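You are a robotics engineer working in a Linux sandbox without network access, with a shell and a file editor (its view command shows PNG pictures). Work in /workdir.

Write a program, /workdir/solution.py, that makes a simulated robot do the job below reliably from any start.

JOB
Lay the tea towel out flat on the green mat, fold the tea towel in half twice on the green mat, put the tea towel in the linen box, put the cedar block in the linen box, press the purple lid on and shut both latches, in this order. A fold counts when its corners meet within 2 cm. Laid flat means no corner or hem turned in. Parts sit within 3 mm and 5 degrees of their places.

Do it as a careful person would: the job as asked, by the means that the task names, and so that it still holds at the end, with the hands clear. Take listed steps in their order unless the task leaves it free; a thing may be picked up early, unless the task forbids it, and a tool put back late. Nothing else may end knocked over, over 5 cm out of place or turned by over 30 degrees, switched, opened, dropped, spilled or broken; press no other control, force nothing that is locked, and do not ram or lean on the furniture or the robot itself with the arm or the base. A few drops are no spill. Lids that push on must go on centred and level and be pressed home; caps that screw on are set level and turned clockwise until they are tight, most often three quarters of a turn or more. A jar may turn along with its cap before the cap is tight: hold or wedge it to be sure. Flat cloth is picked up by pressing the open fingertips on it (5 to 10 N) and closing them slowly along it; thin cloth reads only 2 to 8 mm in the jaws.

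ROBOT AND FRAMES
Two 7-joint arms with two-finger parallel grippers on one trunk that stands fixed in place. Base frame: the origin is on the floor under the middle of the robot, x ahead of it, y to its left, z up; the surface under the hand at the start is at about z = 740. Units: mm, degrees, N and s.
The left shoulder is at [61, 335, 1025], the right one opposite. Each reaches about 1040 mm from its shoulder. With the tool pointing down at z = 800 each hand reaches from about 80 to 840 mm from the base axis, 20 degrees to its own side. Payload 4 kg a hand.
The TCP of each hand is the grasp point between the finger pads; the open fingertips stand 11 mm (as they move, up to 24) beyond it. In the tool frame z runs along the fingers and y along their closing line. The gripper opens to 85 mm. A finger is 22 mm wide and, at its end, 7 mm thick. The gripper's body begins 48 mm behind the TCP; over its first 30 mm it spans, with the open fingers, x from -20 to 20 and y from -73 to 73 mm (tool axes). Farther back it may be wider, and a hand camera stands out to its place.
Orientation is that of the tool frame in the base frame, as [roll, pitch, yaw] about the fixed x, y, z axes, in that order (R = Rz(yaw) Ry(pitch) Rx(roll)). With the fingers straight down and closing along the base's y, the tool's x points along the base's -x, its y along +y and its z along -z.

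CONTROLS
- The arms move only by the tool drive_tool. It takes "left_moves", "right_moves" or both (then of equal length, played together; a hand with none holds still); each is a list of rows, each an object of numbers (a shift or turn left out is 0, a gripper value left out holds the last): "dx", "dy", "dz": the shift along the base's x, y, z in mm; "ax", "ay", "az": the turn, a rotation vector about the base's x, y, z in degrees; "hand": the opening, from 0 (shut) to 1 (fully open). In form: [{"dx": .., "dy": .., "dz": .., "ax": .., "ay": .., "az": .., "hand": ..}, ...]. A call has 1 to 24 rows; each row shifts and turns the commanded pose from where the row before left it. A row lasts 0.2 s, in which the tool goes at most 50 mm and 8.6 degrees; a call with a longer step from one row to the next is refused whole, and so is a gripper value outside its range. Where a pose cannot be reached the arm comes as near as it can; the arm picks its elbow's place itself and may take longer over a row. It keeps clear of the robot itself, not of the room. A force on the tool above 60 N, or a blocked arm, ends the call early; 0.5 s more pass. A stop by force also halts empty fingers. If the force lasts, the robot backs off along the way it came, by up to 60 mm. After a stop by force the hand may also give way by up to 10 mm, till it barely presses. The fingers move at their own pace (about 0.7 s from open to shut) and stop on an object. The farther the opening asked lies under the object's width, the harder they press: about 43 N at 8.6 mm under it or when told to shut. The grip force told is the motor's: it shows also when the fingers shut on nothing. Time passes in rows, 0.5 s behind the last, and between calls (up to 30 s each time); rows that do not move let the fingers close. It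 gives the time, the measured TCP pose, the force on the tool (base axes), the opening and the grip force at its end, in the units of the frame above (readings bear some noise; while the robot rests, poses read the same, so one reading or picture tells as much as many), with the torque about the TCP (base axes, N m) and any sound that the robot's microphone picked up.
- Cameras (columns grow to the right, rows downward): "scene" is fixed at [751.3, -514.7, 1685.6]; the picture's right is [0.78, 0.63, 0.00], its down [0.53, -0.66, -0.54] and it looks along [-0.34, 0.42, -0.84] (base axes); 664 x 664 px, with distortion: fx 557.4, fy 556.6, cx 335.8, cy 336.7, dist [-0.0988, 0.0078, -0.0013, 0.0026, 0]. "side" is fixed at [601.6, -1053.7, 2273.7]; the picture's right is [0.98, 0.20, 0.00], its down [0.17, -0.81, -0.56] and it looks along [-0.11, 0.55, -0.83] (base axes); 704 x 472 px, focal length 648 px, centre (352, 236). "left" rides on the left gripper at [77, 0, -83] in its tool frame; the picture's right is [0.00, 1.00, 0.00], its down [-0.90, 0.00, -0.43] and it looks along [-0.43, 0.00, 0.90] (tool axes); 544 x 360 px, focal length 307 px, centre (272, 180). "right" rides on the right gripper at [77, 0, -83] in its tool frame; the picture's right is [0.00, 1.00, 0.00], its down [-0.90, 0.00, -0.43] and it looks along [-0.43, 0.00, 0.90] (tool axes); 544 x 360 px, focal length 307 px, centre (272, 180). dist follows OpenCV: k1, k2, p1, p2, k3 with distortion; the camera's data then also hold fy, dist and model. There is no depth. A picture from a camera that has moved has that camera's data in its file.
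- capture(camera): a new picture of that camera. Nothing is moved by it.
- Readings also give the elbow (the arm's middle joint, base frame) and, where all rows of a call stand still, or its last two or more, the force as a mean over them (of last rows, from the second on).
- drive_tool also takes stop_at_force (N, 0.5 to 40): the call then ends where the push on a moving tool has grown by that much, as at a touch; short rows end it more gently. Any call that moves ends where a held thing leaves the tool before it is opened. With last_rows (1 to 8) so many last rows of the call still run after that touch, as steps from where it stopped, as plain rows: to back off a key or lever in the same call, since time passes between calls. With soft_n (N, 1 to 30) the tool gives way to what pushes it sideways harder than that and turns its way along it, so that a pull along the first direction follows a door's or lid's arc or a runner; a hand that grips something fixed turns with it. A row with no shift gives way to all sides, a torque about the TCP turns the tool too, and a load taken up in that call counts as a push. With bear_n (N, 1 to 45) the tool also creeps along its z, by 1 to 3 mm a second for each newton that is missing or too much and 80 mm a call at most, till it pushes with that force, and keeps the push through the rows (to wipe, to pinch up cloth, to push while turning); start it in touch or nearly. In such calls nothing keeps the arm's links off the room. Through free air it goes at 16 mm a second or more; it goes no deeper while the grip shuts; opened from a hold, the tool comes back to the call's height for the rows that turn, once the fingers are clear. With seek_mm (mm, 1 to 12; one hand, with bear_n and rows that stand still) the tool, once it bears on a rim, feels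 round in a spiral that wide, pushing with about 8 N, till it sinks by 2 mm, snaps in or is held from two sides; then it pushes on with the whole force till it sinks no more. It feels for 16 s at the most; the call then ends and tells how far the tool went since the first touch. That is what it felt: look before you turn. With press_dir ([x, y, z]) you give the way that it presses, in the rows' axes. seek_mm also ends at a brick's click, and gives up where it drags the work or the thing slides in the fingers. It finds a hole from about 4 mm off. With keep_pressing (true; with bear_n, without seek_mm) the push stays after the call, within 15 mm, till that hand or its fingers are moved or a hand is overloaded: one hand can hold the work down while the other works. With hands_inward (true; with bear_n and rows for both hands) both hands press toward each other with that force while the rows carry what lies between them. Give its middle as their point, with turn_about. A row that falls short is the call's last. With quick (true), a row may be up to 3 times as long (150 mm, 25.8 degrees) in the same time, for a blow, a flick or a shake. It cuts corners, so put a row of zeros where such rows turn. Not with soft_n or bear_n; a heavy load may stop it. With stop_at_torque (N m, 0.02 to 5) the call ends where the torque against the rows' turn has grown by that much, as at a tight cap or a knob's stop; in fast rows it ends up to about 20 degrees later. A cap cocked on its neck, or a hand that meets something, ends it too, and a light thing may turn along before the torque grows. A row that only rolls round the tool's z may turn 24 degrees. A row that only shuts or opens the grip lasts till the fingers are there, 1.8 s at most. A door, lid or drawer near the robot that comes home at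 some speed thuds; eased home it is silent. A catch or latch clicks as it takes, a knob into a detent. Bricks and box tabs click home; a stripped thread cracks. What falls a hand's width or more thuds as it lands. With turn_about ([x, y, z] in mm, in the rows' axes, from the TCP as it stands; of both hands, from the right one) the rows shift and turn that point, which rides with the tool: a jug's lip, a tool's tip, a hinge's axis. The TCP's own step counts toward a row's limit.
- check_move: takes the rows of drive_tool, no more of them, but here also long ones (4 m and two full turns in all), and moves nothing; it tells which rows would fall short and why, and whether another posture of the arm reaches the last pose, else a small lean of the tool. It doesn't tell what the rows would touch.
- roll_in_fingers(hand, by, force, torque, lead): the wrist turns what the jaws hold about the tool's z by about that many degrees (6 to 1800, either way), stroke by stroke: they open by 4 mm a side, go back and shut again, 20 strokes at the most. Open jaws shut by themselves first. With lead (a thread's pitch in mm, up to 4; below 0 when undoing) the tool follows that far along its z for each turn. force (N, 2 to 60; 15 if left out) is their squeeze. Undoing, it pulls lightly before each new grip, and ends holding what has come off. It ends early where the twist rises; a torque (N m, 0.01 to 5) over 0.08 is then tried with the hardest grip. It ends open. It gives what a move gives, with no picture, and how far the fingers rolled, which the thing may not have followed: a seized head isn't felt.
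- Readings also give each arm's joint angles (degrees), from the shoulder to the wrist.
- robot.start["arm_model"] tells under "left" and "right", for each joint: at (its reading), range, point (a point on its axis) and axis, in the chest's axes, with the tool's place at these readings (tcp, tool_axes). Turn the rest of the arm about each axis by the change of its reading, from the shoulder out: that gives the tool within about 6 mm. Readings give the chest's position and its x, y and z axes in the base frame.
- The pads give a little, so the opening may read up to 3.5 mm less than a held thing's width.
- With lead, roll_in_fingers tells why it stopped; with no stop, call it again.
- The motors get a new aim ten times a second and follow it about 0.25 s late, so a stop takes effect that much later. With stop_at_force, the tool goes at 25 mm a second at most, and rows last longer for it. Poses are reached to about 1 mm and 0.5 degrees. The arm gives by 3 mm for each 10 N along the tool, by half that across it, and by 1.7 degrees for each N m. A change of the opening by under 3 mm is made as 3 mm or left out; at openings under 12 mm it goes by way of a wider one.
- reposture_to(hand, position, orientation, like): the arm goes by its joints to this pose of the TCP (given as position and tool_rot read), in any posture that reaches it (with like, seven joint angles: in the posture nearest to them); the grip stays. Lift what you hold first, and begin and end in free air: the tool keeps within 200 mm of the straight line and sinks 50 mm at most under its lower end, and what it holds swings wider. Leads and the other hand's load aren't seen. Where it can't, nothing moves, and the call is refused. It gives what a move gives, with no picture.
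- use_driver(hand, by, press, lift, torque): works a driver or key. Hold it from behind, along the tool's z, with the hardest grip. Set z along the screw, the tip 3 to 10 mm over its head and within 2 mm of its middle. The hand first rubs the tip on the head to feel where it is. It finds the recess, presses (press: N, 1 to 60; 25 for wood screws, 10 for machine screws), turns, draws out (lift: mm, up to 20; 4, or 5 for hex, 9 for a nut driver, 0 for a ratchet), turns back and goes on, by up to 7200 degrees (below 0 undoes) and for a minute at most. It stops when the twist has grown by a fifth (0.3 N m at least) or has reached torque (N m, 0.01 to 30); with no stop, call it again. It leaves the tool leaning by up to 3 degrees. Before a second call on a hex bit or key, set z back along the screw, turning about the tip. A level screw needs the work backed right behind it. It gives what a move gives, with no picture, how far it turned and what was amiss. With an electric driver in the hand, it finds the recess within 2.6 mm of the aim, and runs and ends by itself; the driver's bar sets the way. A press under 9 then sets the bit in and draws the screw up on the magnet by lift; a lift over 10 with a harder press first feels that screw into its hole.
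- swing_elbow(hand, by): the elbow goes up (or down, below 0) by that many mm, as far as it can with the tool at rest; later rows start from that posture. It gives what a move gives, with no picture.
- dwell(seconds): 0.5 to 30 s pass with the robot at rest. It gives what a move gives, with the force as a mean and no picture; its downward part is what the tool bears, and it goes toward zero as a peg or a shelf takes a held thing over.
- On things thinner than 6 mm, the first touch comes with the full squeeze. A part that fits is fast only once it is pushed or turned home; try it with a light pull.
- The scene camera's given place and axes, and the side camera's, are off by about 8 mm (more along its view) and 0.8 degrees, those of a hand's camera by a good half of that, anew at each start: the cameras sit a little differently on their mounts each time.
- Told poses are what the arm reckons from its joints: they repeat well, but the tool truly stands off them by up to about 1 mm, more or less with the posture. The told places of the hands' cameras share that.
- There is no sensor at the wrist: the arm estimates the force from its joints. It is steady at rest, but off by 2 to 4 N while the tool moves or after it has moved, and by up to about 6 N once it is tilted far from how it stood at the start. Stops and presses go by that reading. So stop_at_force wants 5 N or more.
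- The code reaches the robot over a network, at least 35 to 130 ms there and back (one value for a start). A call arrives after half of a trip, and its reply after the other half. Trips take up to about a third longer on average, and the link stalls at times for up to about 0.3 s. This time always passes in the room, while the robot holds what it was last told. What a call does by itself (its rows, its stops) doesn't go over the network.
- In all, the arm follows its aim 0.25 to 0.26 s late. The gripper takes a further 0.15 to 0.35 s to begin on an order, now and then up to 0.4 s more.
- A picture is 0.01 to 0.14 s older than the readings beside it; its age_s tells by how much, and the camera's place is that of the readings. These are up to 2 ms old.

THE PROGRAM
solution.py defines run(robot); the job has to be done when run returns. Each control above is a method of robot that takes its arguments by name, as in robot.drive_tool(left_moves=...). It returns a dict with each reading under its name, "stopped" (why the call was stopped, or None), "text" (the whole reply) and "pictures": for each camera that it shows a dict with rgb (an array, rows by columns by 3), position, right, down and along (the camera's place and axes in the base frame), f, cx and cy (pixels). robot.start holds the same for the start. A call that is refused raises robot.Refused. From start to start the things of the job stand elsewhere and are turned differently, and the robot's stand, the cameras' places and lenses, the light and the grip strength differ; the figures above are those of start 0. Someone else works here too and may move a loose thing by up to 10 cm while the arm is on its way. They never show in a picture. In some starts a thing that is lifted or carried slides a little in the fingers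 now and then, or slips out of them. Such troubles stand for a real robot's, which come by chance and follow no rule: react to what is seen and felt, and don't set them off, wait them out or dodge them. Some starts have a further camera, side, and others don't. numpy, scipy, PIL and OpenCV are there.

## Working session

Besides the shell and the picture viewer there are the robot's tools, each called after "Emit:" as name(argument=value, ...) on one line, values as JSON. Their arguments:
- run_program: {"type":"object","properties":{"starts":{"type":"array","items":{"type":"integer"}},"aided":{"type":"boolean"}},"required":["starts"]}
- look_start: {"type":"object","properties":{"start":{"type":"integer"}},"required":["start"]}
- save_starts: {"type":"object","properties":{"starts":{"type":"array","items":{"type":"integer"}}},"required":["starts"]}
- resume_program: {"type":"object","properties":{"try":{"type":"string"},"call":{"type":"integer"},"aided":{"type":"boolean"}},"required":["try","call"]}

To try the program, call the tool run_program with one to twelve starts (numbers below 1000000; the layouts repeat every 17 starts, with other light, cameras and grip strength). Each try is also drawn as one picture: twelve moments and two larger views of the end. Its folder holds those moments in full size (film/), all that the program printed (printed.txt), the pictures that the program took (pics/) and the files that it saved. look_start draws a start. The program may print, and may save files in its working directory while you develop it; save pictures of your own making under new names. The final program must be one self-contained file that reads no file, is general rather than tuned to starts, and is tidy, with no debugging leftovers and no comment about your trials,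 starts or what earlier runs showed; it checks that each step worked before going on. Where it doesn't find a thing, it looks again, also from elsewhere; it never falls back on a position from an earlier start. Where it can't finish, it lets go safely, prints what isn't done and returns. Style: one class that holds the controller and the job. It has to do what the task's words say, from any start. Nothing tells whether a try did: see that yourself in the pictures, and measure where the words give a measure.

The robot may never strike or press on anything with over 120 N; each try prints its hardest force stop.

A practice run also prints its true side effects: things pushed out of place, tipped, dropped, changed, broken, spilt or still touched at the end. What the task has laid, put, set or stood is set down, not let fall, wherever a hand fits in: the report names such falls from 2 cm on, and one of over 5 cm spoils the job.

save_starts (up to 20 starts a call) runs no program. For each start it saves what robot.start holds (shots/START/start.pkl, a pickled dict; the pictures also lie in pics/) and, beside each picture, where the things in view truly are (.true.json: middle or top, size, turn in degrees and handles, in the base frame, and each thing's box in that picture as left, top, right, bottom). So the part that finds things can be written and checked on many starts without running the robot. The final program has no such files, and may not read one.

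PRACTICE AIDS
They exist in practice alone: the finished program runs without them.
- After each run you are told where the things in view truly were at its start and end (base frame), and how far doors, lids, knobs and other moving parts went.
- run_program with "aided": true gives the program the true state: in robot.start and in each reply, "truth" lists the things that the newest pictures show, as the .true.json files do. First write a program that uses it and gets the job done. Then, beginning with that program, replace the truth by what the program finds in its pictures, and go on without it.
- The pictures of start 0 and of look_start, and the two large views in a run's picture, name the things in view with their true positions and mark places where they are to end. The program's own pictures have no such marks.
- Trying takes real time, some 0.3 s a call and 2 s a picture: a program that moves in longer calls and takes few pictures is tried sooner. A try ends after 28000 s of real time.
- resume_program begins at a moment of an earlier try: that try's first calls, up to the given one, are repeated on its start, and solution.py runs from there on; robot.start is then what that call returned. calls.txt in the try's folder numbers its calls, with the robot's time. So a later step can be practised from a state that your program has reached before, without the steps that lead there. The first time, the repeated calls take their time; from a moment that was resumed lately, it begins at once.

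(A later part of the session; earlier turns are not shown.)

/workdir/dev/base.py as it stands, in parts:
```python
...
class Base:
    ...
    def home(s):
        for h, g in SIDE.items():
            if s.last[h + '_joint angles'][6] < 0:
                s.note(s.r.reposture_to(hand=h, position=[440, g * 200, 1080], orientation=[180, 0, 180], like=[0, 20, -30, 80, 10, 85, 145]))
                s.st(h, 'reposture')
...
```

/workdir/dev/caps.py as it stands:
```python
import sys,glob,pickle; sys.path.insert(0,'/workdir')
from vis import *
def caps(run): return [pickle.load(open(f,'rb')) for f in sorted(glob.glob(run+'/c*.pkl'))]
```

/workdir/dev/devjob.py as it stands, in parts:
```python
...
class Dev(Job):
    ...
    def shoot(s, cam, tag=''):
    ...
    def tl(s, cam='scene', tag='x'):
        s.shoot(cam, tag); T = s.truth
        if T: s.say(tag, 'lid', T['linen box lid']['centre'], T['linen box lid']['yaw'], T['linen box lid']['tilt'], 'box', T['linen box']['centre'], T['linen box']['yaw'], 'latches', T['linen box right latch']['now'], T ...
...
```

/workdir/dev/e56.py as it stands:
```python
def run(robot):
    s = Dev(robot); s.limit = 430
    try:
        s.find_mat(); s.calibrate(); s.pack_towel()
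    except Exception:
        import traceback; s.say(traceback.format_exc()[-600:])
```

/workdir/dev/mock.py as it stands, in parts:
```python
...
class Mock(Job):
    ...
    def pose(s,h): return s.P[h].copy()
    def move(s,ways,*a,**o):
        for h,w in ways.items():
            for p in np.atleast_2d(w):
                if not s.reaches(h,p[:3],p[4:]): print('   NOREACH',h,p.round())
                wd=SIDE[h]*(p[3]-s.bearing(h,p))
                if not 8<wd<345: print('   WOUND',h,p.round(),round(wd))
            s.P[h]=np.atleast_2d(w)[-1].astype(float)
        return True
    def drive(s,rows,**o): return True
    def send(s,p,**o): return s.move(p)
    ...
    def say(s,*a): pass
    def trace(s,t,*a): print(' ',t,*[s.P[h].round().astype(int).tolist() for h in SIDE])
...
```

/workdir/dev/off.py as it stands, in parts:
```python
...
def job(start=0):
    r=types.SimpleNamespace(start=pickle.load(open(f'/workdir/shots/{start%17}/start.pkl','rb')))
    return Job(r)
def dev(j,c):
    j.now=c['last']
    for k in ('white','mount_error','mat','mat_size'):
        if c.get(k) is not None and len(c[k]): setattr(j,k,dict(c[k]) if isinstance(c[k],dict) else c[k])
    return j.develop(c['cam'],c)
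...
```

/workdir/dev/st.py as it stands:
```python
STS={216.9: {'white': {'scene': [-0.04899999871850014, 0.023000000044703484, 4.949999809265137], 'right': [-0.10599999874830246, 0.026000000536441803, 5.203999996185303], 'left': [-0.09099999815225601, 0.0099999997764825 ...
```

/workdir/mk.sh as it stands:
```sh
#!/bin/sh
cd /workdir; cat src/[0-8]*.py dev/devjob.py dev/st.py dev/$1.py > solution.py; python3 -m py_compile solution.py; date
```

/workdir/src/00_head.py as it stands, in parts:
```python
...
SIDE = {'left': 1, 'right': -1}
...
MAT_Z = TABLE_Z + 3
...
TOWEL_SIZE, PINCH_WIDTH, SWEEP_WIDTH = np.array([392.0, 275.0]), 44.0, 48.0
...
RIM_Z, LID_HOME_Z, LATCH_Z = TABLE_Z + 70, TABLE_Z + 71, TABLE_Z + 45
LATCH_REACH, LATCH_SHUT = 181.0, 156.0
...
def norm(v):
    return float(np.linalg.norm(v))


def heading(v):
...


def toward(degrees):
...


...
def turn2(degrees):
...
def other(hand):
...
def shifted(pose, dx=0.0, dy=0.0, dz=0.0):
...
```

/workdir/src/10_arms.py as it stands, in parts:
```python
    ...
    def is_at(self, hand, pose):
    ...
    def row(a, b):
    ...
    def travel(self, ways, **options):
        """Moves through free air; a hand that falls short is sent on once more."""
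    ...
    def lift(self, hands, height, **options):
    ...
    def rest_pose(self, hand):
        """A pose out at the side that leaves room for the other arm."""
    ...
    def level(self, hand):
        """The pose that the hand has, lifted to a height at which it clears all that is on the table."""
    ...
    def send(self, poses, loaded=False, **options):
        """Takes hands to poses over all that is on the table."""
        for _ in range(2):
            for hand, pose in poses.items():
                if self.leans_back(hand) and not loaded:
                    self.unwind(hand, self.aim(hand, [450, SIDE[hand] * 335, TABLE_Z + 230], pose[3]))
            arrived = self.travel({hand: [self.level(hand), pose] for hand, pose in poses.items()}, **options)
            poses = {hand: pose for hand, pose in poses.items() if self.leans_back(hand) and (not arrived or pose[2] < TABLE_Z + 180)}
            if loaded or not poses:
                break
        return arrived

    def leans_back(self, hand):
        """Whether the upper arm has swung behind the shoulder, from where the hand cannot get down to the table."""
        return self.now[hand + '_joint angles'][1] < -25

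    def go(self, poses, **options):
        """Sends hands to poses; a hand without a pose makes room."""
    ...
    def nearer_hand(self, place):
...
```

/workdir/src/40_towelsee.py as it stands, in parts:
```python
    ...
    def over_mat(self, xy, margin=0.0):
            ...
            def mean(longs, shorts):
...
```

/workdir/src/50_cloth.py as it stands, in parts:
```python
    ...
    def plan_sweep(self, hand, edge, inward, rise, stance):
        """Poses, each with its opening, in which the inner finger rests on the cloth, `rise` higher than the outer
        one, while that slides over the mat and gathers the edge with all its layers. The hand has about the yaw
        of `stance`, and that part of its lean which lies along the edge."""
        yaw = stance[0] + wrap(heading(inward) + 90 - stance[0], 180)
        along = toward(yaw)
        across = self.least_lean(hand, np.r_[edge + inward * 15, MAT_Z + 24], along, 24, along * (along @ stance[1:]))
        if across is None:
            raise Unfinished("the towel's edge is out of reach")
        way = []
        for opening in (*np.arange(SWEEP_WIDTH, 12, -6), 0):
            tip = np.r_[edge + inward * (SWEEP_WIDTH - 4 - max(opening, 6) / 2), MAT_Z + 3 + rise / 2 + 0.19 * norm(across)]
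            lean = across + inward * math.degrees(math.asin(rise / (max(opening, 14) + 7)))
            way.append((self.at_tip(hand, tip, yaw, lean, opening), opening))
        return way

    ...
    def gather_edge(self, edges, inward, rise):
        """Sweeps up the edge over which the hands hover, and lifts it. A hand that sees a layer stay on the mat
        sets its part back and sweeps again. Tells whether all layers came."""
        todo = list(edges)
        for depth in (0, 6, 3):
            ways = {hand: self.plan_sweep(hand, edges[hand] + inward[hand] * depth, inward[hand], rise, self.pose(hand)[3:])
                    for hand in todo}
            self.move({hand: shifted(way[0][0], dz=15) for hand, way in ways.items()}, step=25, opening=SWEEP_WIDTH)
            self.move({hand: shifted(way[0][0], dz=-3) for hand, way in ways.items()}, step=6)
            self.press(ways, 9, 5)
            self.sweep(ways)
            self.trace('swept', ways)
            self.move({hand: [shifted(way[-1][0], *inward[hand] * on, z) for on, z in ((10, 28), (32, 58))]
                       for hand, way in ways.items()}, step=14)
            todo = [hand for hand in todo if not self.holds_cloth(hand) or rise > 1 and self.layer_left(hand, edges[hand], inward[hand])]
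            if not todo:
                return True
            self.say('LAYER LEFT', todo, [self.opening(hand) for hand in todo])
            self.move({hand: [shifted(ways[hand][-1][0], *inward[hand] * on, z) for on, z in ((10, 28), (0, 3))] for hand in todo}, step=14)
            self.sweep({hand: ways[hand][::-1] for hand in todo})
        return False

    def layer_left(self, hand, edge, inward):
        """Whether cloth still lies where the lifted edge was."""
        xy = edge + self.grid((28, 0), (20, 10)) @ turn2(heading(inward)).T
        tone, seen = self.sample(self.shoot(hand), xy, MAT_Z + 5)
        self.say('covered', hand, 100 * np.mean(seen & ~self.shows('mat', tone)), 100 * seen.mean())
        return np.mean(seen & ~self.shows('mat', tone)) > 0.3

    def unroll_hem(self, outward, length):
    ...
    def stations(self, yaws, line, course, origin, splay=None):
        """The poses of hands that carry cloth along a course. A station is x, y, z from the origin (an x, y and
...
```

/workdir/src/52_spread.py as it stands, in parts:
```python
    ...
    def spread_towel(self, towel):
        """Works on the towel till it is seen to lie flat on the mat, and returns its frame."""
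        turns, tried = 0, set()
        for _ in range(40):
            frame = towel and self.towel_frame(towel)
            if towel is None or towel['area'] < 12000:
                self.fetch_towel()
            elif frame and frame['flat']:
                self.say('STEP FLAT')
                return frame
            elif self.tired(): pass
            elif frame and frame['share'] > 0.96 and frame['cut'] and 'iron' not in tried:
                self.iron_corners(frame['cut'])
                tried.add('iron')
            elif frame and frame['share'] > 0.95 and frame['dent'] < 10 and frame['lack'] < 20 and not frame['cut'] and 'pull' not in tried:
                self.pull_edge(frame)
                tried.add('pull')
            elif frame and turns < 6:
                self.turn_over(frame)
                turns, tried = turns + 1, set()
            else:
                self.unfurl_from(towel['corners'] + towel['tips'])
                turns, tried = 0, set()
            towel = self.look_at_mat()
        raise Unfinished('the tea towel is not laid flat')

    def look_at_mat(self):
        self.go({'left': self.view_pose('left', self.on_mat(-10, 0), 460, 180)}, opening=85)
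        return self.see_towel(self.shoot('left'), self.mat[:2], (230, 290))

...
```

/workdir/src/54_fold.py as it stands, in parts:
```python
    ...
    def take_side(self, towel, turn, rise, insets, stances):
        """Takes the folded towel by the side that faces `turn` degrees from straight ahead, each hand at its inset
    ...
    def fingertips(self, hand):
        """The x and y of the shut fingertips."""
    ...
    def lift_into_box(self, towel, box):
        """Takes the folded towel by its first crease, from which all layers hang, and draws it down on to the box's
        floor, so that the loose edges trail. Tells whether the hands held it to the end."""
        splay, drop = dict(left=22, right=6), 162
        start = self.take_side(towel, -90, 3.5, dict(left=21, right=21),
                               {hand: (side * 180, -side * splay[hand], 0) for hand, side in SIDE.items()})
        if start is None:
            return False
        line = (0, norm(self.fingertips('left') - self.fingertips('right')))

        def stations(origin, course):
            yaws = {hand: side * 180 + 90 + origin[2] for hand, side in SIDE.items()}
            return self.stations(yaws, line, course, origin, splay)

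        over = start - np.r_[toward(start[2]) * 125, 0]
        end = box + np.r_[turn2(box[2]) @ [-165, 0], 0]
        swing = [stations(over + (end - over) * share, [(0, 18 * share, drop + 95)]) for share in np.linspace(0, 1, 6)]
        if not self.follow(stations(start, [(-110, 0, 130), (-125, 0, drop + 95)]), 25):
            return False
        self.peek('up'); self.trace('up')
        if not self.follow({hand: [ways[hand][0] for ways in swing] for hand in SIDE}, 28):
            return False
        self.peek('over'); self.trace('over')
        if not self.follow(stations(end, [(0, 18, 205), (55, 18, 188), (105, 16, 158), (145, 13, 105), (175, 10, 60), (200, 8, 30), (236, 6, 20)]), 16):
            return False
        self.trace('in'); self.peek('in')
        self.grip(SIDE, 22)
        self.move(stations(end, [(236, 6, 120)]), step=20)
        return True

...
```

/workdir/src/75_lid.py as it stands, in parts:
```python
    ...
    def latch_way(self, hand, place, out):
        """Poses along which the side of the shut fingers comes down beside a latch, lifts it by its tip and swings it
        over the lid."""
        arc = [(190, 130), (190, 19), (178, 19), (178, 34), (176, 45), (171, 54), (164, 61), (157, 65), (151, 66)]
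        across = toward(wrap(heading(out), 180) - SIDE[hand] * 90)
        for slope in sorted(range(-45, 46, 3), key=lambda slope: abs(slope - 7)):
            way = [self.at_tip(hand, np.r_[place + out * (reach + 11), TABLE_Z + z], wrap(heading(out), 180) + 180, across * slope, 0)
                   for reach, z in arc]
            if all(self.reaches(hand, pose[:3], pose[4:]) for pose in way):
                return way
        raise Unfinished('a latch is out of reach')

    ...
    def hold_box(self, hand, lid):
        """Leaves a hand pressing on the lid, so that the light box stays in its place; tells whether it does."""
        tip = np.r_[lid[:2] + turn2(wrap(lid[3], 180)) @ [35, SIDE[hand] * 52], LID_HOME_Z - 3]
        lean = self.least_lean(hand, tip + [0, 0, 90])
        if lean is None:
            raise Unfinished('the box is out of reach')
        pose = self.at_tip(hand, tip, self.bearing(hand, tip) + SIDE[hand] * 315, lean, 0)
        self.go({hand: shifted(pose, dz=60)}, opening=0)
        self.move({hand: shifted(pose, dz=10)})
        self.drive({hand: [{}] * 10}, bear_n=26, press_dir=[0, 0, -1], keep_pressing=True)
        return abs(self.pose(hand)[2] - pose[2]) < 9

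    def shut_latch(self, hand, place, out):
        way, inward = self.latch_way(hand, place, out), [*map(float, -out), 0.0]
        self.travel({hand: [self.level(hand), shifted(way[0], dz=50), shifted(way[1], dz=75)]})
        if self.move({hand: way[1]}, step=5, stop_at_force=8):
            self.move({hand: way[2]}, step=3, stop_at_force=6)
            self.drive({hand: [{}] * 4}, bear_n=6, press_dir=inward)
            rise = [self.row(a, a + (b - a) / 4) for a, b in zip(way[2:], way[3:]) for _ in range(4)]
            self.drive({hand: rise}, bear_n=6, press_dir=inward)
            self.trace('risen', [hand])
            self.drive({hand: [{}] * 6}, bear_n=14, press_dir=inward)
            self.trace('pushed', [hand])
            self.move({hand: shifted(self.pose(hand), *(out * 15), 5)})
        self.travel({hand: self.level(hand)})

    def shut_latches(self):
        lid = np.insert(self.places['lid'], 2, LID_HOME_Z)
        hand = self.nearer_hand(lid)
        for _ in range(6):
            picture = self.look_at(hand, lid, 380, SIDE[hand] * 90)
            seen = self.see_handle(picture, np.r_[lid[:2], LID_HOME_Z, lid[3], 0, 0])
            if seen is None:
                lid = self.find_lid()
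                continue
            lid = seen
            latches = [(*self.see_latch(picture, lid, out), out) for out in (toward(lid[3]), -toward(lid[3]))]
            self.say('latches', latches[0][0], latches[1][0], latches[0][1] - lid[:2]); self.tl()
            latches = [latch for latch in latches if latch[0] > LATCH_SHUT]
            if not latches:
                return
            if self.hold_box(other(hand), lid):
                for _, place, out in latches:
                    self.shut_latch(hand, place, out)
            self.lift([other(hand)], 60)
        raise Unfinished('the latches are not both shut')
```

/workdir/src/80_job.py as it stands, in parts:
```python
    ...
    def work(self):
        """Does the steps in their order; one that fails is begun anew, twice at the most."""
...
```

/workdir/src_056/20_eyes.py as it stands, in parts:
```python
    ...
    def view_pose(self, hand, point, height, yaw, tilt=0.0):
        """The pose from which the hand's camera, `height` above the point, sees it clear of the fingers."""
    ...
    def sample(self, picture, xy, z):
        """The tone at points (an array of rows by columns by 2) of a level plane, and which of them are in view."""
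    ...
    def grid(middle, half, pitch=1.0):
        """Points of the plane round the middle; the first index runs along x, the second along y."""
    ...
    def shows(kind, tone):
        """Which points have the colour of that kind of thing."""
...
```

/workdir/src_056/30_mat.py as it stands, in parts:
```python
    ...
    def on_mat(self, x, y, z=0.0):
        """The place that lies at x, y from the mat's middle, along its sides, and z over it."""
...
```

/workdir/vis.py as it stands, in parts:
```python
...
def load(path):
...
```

```bash
cd /workdir && cat > dev/t_ll.py <<'E'
import sys,re; sys.path.insert(0,'/workdir/dev')
from off import *
j=job(0)
for run in sys.argv[1:]:
  for r in sorted(glob.glob(f'runs/{run}_*')):
    out=[]
    for l in open(r+'/log.txt'):
        m=re.search(r'cap (\d+) (\w+) layer_left',l)
        if m:
            c=pickle.load(open(f'{r}/c{int(m.group(1)):03d}.pkl','rb')); p=dev(j,c); h=m.group(2); pose=j.pose(h)
            inward=toward(pose[3]+90); 
            if abs(inward[0])>.7: inward*=-np.sign(inward[0]); k='f'
            else: inward*=np.sign(inward[1]); k='t'
            xy=j.fingertips(h)+j.grid((-50,0),(18,70))@turn2(heading(inward)).T
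            tone,seen=j.sample(p,xy,MAT_Z+5); out.append(f"{k}{h[0]}{int(np.sum(seen&~j.shows('mat',tone)&j.over_mat(xy,5)))}")
        m=re.search(r'RES([23]) .*, ([0-9.]+)\]',l)
        if m and out: out.append(f'=> {m.group(2)} |')
    if out: print(r[5:],*out)
E
python3 dev/t_ll.py 055 056 059
```

```text
055_start60 fl0 fr0 => 144.0 | tr0 => 65.0 |
055_start61 fl0 fr0 => 146.0 | tr0 => 32.0 |
055_start63 fl20 fr0 => 145.3 | tr0 => 24.3 |
055_start64 fl0 fr0 => 145.0 | tr0 => 17.5 |
055_start67 fl3 fr0 => 147.0 | tr0 => 41.3 |
056_start1 fl1 fr0 => 19.2 | tl205 tr0 => 30.3 |
056_start10 fl0 fr0 => 37.1 |
056_start16 fl0 fr4 => 18.8 | tl73 tr0 => 54.9 |
056_start3 fl0 fr13 => 34.4 |
056_start56 fl720 fr0 => 161.8 |
056_start6 fl0 fr0 => 22.8 | => 22.8 | => 22.8 | tl728 => 23.4 |
056_start68 fl0 fr0 => 21.4 | tl730 tr1059 tr2318 => 14.4 |
059_start1 fl14 fr0 => 14.9 | tl95 tr3 => 46.0 |
059_start12 fl0 fr0 => 12.4 | tl19 tr0 => 44.7 |
059_start14 fl843 fr0 => 172.0 |
059_start2 fl0 fr0 => 153.4 |
059_start22 fl0 fr0 => 14.6 | tl53 tr0 => 45.0 |
059_start3 fl0 fr1 => 12.2 | tl48 tr0 => 25.6 |
059_start33 fl1 fr0 => 12.7 | tl632 tr1156 => 132.0 |
059_start5 fl1949 fr473 => 206.3 |
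059_start7 fl11 fr0 => 17.3 | tl163 tr0 => 42.9 |
059_start8 fl0 fr0 => 16.4 | tl148 tr0 => 57.5 |
```

```bash
cd /workdir && cp -r src src_059 && python3 - <<'E'
import re
def sub(f,a,b,n=1):
    s=open(f).read(); assert s.count(a)>=1,(f,a); open(f,'w').write(s.replace(a,b) if n==0 else s.replace(a,b,n))
# view
sub('src/52_spread.py',"self.view_pose('left', self.on_mat(-10, 0), 460, 180)","self.view_pose('left', self.on_mat(-34, 0), 500, 180)")
sub('src/52_spread.py',"elif frame and turns < 6:","elif frame and (turns == 0 or turns < 4 and norm(frame['places'][0] - frame['places'][3]) > TOWEL_SIZE[0] - 22):")
# sweep
sub('src/50_cloth.py','''        way = []
        for opening in (*np.arange(SWEEP_WIDTH, 12, -6), 0):
            tip = np.r_[edge + inward * (SWEEP_WIDTH - 4 - max(opening, 6) / 2), MAT_Z + 3 + rise / 2 + 0.19 * norm(across)]
''','''        way, spare = [], 9 * (rise > 1)
        for opening in (*np.arange(SWEEP_WIDTH + spare, 12, -6), 0):
            inner = SWEEP_WIDTH - 4 + np.interp(opening, (6, 27), (0, spare))
            tip = np.r_[edge + inward * (inner - max(opening, 6) / 2), MAT_Z + 3 + rise / 2 + 0.19 * norm(across)]
''')
sub('src/50_cloth.py',"for hand, way in ways.items()}, step=25, opening=SWEEP_WIDTH)","for hand, way in ways.items()}, step=25,\n                      opening={hand: way[0][1] for hand, way in ways.items()})")
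sub('src/50_cloth.py',"for depth in (0, 6, 3):","for depth in (0, 5, -3):")
sub('src/50_cloth.py','''        xy = edge + self.grid((28, 0), (20, 10)) @ turn2(heading(inward)).T
        tone, seen = self.sample(self.shoot(hand), xy, MAT_Z + 5)
        self.say('covered', hand, 100 * np.mean(seen & ~self.shows('mat', tone)), 100 * seen.mean())
        return np.mean(seen & ~self.shows('mat', tone)) > 0.3
''','''        xy = edge + self.grid((23, 0), (18, 70)) @ turn2(heading(inward)).T
        tone, seen = self.sample(self.shoot(hand), xy, MAT_Z + 5)
        covered = np.sum(seen & ~self.shows('mat', tone) & self.over_mat(xy, 5))
        self.say('covered', hand, covered)
        return covered > 400
''')
# transfer
sub('src/54_fold.py','''        splay, drop = dict(left=22, right=6), 162
        start = self.take_side(towel, -90, 3.5, dict(left=21, right=21),
                               {hand: (side * 180, -side * splay[hand], 0) for hand, side in SIDE.items()})
''','''        way = self.variant
        splay, drop = dict(left=22, right=6) if way < 0 else dict(left=6, right=22), 162
        start = self.take_side(towel, way * 90, 3.5, dict(left=21 if way < 0 else 16, right=21),
                               {hand: (side * 180, way * side * splay[hand], 0) for hand, side in SIDE.items()})
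''')
sub('src/54_fold.py','''            yaws = {hand: side * 180 + 90 + origin[2] for hand, side in SIDE.items()}
            return self.stations(yaws, line, course, origin, splay)
''','''            yaws = {hand: side * 180 - way * 90 + origin[2] for hand, side in SIDE.items()}
            return self.stations(yaws, line, [(x, y if way < 0 else 0, z) for x, y, z in course], origin, splay)
''')
# elbows
sub('src/10_arms.py','''        """Takes hands to poses over all that is on the table."""
''','''        """Takes hands to poses over all that is on the table."""
        self.raise_elbows(poses)
''')
sub('src/10_arms.py','''    def leans_back(self, hand):''','''    def raise_elbows(self, hands):
        """Brings up elbows that have swung inward, where they are in the other arm's way."""
        for hand in hands:
            if self.now[hand + '_joint angles'][2] > 45:
                before = self.now[hand + '_joint angles'], self.now[hand + '_elbow']
                self.now = self.robot.swing_elbow(hand=hand, by=200)
                self.say('ELBOW', hand, *before, self.now[hand + '_joint angles'], self.now[hand + '_elbow'], self.now['stopped'])

    def leans_back(self, hand):''')
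# latches
sub('src/75_lid.py',"sorted(range(-45, 46, 3), key=lambda slope: abs(slope - 7))","sorted(range(-9, 52, 3), key=lambda slope: abs(slope - 7))")
sub('src/75_lid.py','''        self.go({hand: shifted(pose, dz=60)}, opening=0)
        self.move({hand: shifted(pose, dz=10)})
        self.drive({hand: [{}] * 10}, bear_n=26, press_dir=[0, 0, -1], keep_pressing=True)
        return abs(self.pose(hand)[2] - pose[2]) < 9
''','''        self.send({other(hand): self.rest_pose(other(hand))}, opening=0)
        if not self.send({hand: shifted(pose, dz=60)}, opening=0):
            return False
        self.raise_elbows(SIDE)
        self.move({hand: shifted(pose, dz=10)})
        return self.drive({hand: [{}] * 10}, bear_n=26, press_dir=[0, 0, -1], keep_pressing=True) and self.is_at(hand, pose)
''')
sub('src/75_lid.py','''    def shut_latch(self, hand, place, out):
        way, inward = self.latch_way(hand, place, out), [*map(float, -out), 0.0]
        self.travel({hand: [self.level(hand), shifted(way[0], dz=50), shifted(way[1], dz=75)]})
        if self.move({hand: way[1]}, step=5, stop_at_force=8):
            self.move({hand: way[2]}, step=3, stop_at_force=6)
            self.drive({hand: [{}] * 4}, bear_n=6, press_dir=inward)
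            rise = [self.row(a, a + (b - a) / 4) for a, b in zip(way[2:], way[3:]) for _ in range(4)]
            self.drive({hand: rise}, bear_n=6, press_dir=inward)
            self.trace('risen', [hand])
            self.drive({hand: [{}] * 6}, bear_n=14, press_dir=inward)
''','''    def shut_latch(self, hand, place, out, hangs):
        """Swings a latch up if it hangs open, and pushes it home."""
        way, inward = self.latch_way(hand, place, out), [*map(float, -out), 0.0]
        if (self.travel({hand: [self.level(hand), shifted(way[0], dz=50), shifted(way[1], dz=75)]})
                and self.move({hand: way[1] if hangs else way[-3]}, step=5, stop_at_force=8)):
            if hangs:
                self.move({hand: way[2]}, step=3, stop_at_force=6)
                self.drive({hand: [{}] * 4}, bear_n=6, press_dir=inward)
                rise = [self.row(a, a + (b - a) / 4) for a, b in zip(way[2:], way[3:]) for _ in range(4)]
                self.drive({hand: rise}, bear_n=6, press_dir=inward)
                self.trace('risen', [hand])
            self.drive({hand: [{}] * 8}, bear_n=14, press_dir=inward)
''')
sub('src/75_lid.py','''        lid = np.insert(self.places['lid'], 2, LID_HOME_Z)
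        hand = self.nearer_hand(lid)
''','''        """Shuts the latches. They count as home when they look it and the box stood still while they were pushed."""
        lid = np.insert(self.places['lid'], 2, LID_HOME_Z)
        hand, held_at = self.nearer_hand(lid), None
''')
sub('src/75_lid.py','''            latches = [latch for latch in latches if latch[0] > LATCH_SHUT]
            if not latches:
                return
            if self.hold_box(other(hand), lid):
                for _, place, out in latches:
                    self.shut_latch(hand, place, out)
            self.lift([other(hand)], 60)
''','''            if held_at is not None and norm(lid[:2] - held_at) < 7 and all(reach < LATCH_SHUT for reach, _, _ in latches):
                return
            if self.hold_box(other(hand), lid):
                held_at = lid[:2]
                for reach, place, out in latches:
                    self.shut_latch(hand, place, out, reach > LATCH_SHUT)
            self.lift([other(hand)], 70)
            self.send({other(hand): self.rest_pose(other(hand))})
''')
E
cat > dev/e60.py <<'E'
import os,re
def run(robot):
    s = Dev(robot); s.limit = 400
    n = int(re.search(r'start(\d+)', os.getcwd()).group(1)) if re.search(r'start(\d+)', os.getcwd()) else int(robot.start['left_position'][0])
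    s.variant = -1 if n % 3 == 0 else 1
    s.say('variant', s.variant, os.getcwd())
    try:
        s.work(); s.tl()
    except Exception:
        import traceback; s.say(traceback.format_exc()[-600:])
E
./mk.sh e60; grep -n "getcwd" dev/*.py | head -3; cat dev/mock.py
```

```text
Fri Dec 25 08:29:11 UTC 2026
dev/e1.py:3:    print(os.getcwd(), os.listdir('.'), os.path.exists('/workdir/dev'))
dev/e60.py:4:    n = int(re.search(r'start(\d+)', os.getcwd()).group(1)) if re.search(r'start(\d+)', os.getcwd()) else int(robot.start['left_position'][0])
dev/e60.py:6:    s.say('variant', s.variant, os.getcwd())
import sys; sys.path.insert(0,'/workdir/dev')
from off import *
class Mock(Job):
    def __init__(s,mat):
        Job.__init__(s,types.SimpleNamespace(start=pickle.load(open('/workdir/shots/0/start.pkl','rb')))); s.mat=np.array(mat,float); s.P={h:s.rest_pose(h) for h in SIDE}; s.log=[]; s.places['box']=s.mat+[35,-348,0]
    def pose(s,h): return s.P[h].copy()
    def move(s,ways,*a,**o):
        for h,w in ways.items():
            for p in np.atleast_2d(w):
                if not s.reaches(h,p[:3],p[4:]): print('   NOREACH',h,p.round())
                wd=SIDE[h]*(p[3]-s.bearing(h,p))
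                if not 8<wd<345: print('   WOUND',h,p.round(),round(wd))
            s.P[h]=np.atleast_2d(w)[-1].astype(float)
        return True
    def drive(s,rows,**o): return True
    def send(s,p,**o): return s.move(p)
    def sweep(s,ways): s.move({h:w[-1][0] for h,w in ways.items()})
    def holds_cloth(s,h): return True
    def layer_left(s,*a): return False
    def look_close(s,h): return s.T
    def corner_again(s,h,c,w): return c
    def draw_taut(s,l): return l
    def peek(s,t): pass
    def say(s,*a): pass
    def trace(s,t,*a): print(' ',t,*[s.P[h].round().astype(int).tolist() for h in SIDE])
def rect(j,mid,size):
    xy=j.grid(j.mat[:2],(230,290)); c=np.all(np.abs(xy-mid)<np.array(size)/2,axis=2); o=xy[c&~ndimage.binary_erosion(c)]
    return dict(xy=xy,cloth=c,outline=o,area=c.sum(),hidden=np.zeros(len(o),bool),corners=[])
if __name__=='__main__':
  for mat in ((390,-20,0),(390,30,0),(490,-20,0),(490,30,0)):
    j=Mock(mat); print(mat); j.T=rect(j,j.mat[:2]+[-72,-17],(144,204)); print(j.lift_into_box(j.T,j.mat+[35,-348,0]))
    j=Mock(mat); j.trace=lambda *a:0; j.T=rect(j,j.mat[:2]+[0,-17],(284,204)); print(j.fold_sides(j.T))
    j=Mock(mat); j.trace=lambda *a:0; j.T=rect(j,j.mat[:2]+[-8,0],(276,394)); j.turn_over(j.towel_frame(j.T)); print(j.P['left'].round())
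```

```bash
cd /workdir && head -3 runs/001*/printed.txt | cut -c1-200; python3 - <<'E'
def sub(f,a,b):
    s=open(f).read(); assert a in s,(f,a); open(f,'w').write(s.replace(a,b,1))
sub('src/75_lid.py','''        return self.drive({hand: [{}] * 10}, bear_n=26, press_dir=[0, 0, -1], keep_pressing=True) and self.is_at(hand, pose)
''','''        pressed = self.drive({hand: [{}] * 10}, bear_n=26, press_dir=[0, 0, -1], keep_pressing=True)
        self.say('hold', self.pose(hand) - pose); self.trace('hold')
        return pressed and np.all(np.abs(self.pose(hand) - pose)[:3] < (15, 15, 9))
''')
sub('dev/mock.py',"j=Mock(mat); print(mat);","j=Mock(mat); j.variant=1; print(mat);")
E
python3 dev/mock.py
```

```text
(390, -20, 0)
  swept [260, 27, 773, 180, 6, -10] [377, 27, 774, -180, -22, -10]
  up [260, -61, 1024, 180, 6, 0] [377, -61, 1022, -180, -22, 0]
  over [260, -312, 1024, 90, 1, -8] [260, -430, 1022, -270, 0, 22]
  in [494, -310, 786, 90, 4, -13] [496, -430, 785, -270, 0, 22]
True
True
[485. 168. 885.  90.   0.   0.]
(390, 30, 0)
  swept [260, 77, 773, 180, 6, -10] [377, 77, 774, -180, -22, -10]
  up [260, -11, 1024, 180, 6, 0] [377, -11, 1022, -180, -22, 0]
  over [260, -263, 1024, 90, 0, -6] [260, -380, 1022, -270, 0, 22]
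  in [496, -262, 787, 90, 1, -8] [496, -380, 785, -270, 0, 22]
True
True
[485. 218. 885.  90.   0.   0.]
(490, -20, 0)
  swept [360, 27, 773, 180, 6, -10] [477, 27, 774, -180, -22, -10]
  up [360, -61, 1024, 180, 6, 0] [477, -61, 1022, -180, -22, 0]
  over [359, -310, 1023, 90, 3, -13] [360, -430, 1022, -270, 0, 22]
  in [591, -307, 785, 90, 13, -21] [596, -430, 785, -270, 0, 22]
True
True
[585. 168. 885.  90.   0.   0.]
(490, 30, 0)
  swept [360, 77, 773, 180, 6, -10] [477, 77, 774, -180, -22, -10]
  up [360, -11, 1024, 180, 6, 0] [477, -11, 1022, -180, -22, 0]
  over [360, -263, 1024, 90, 0, -6] [360, -380, 1022, -270, 0, 22]
  in [592, -259, 786, 90, 9, -16] [596, -380, 785, -270, 0, 22]
True
True
[585. 218. 885.  90.   0.   0.]head: cannot open 'runs/001*/printed.txt' for reading: No such file or directory
```

```bash
cd /workdir && ls runs | head -3; cat $(ls -d runs/* | head -1)/printed.txt | head -3 | cut -c1-200; grep -n "variant\|%" dev/e54.py dev/e56.py dev/e45.py | head
```

```text
002_start0
003_start0
003_start12
/workdir/runs/002_start0 ['.link', 'solution.py', 'printed.txt', 'pics'] True
['Refused', 'start']
time_s: 1.9
dev/e54.py:5:    s = Dev(robot); s.attempts = 24; s.limit = 400; s.variant = int(robot.start['left_position'][0] * 10)
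dev/e54.py:6:    s.slip = 7 * (s.variant // 3 % 2); s.say('STEP slip', s.slip)
dev/e45.py:5:    s = Dev(robot); s.attempts = 24; s.limit = 480; s.variant = int(robot.start['left_position'][0] * 10)
dev/e45.py:17:        ok = s.pack_towel(t, box); s.say('STEP IN', ok, s.variant % 2)
```

```bash
cd /workdir
./mk.sh e60
```

```text
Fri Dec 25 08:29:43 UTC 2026
```

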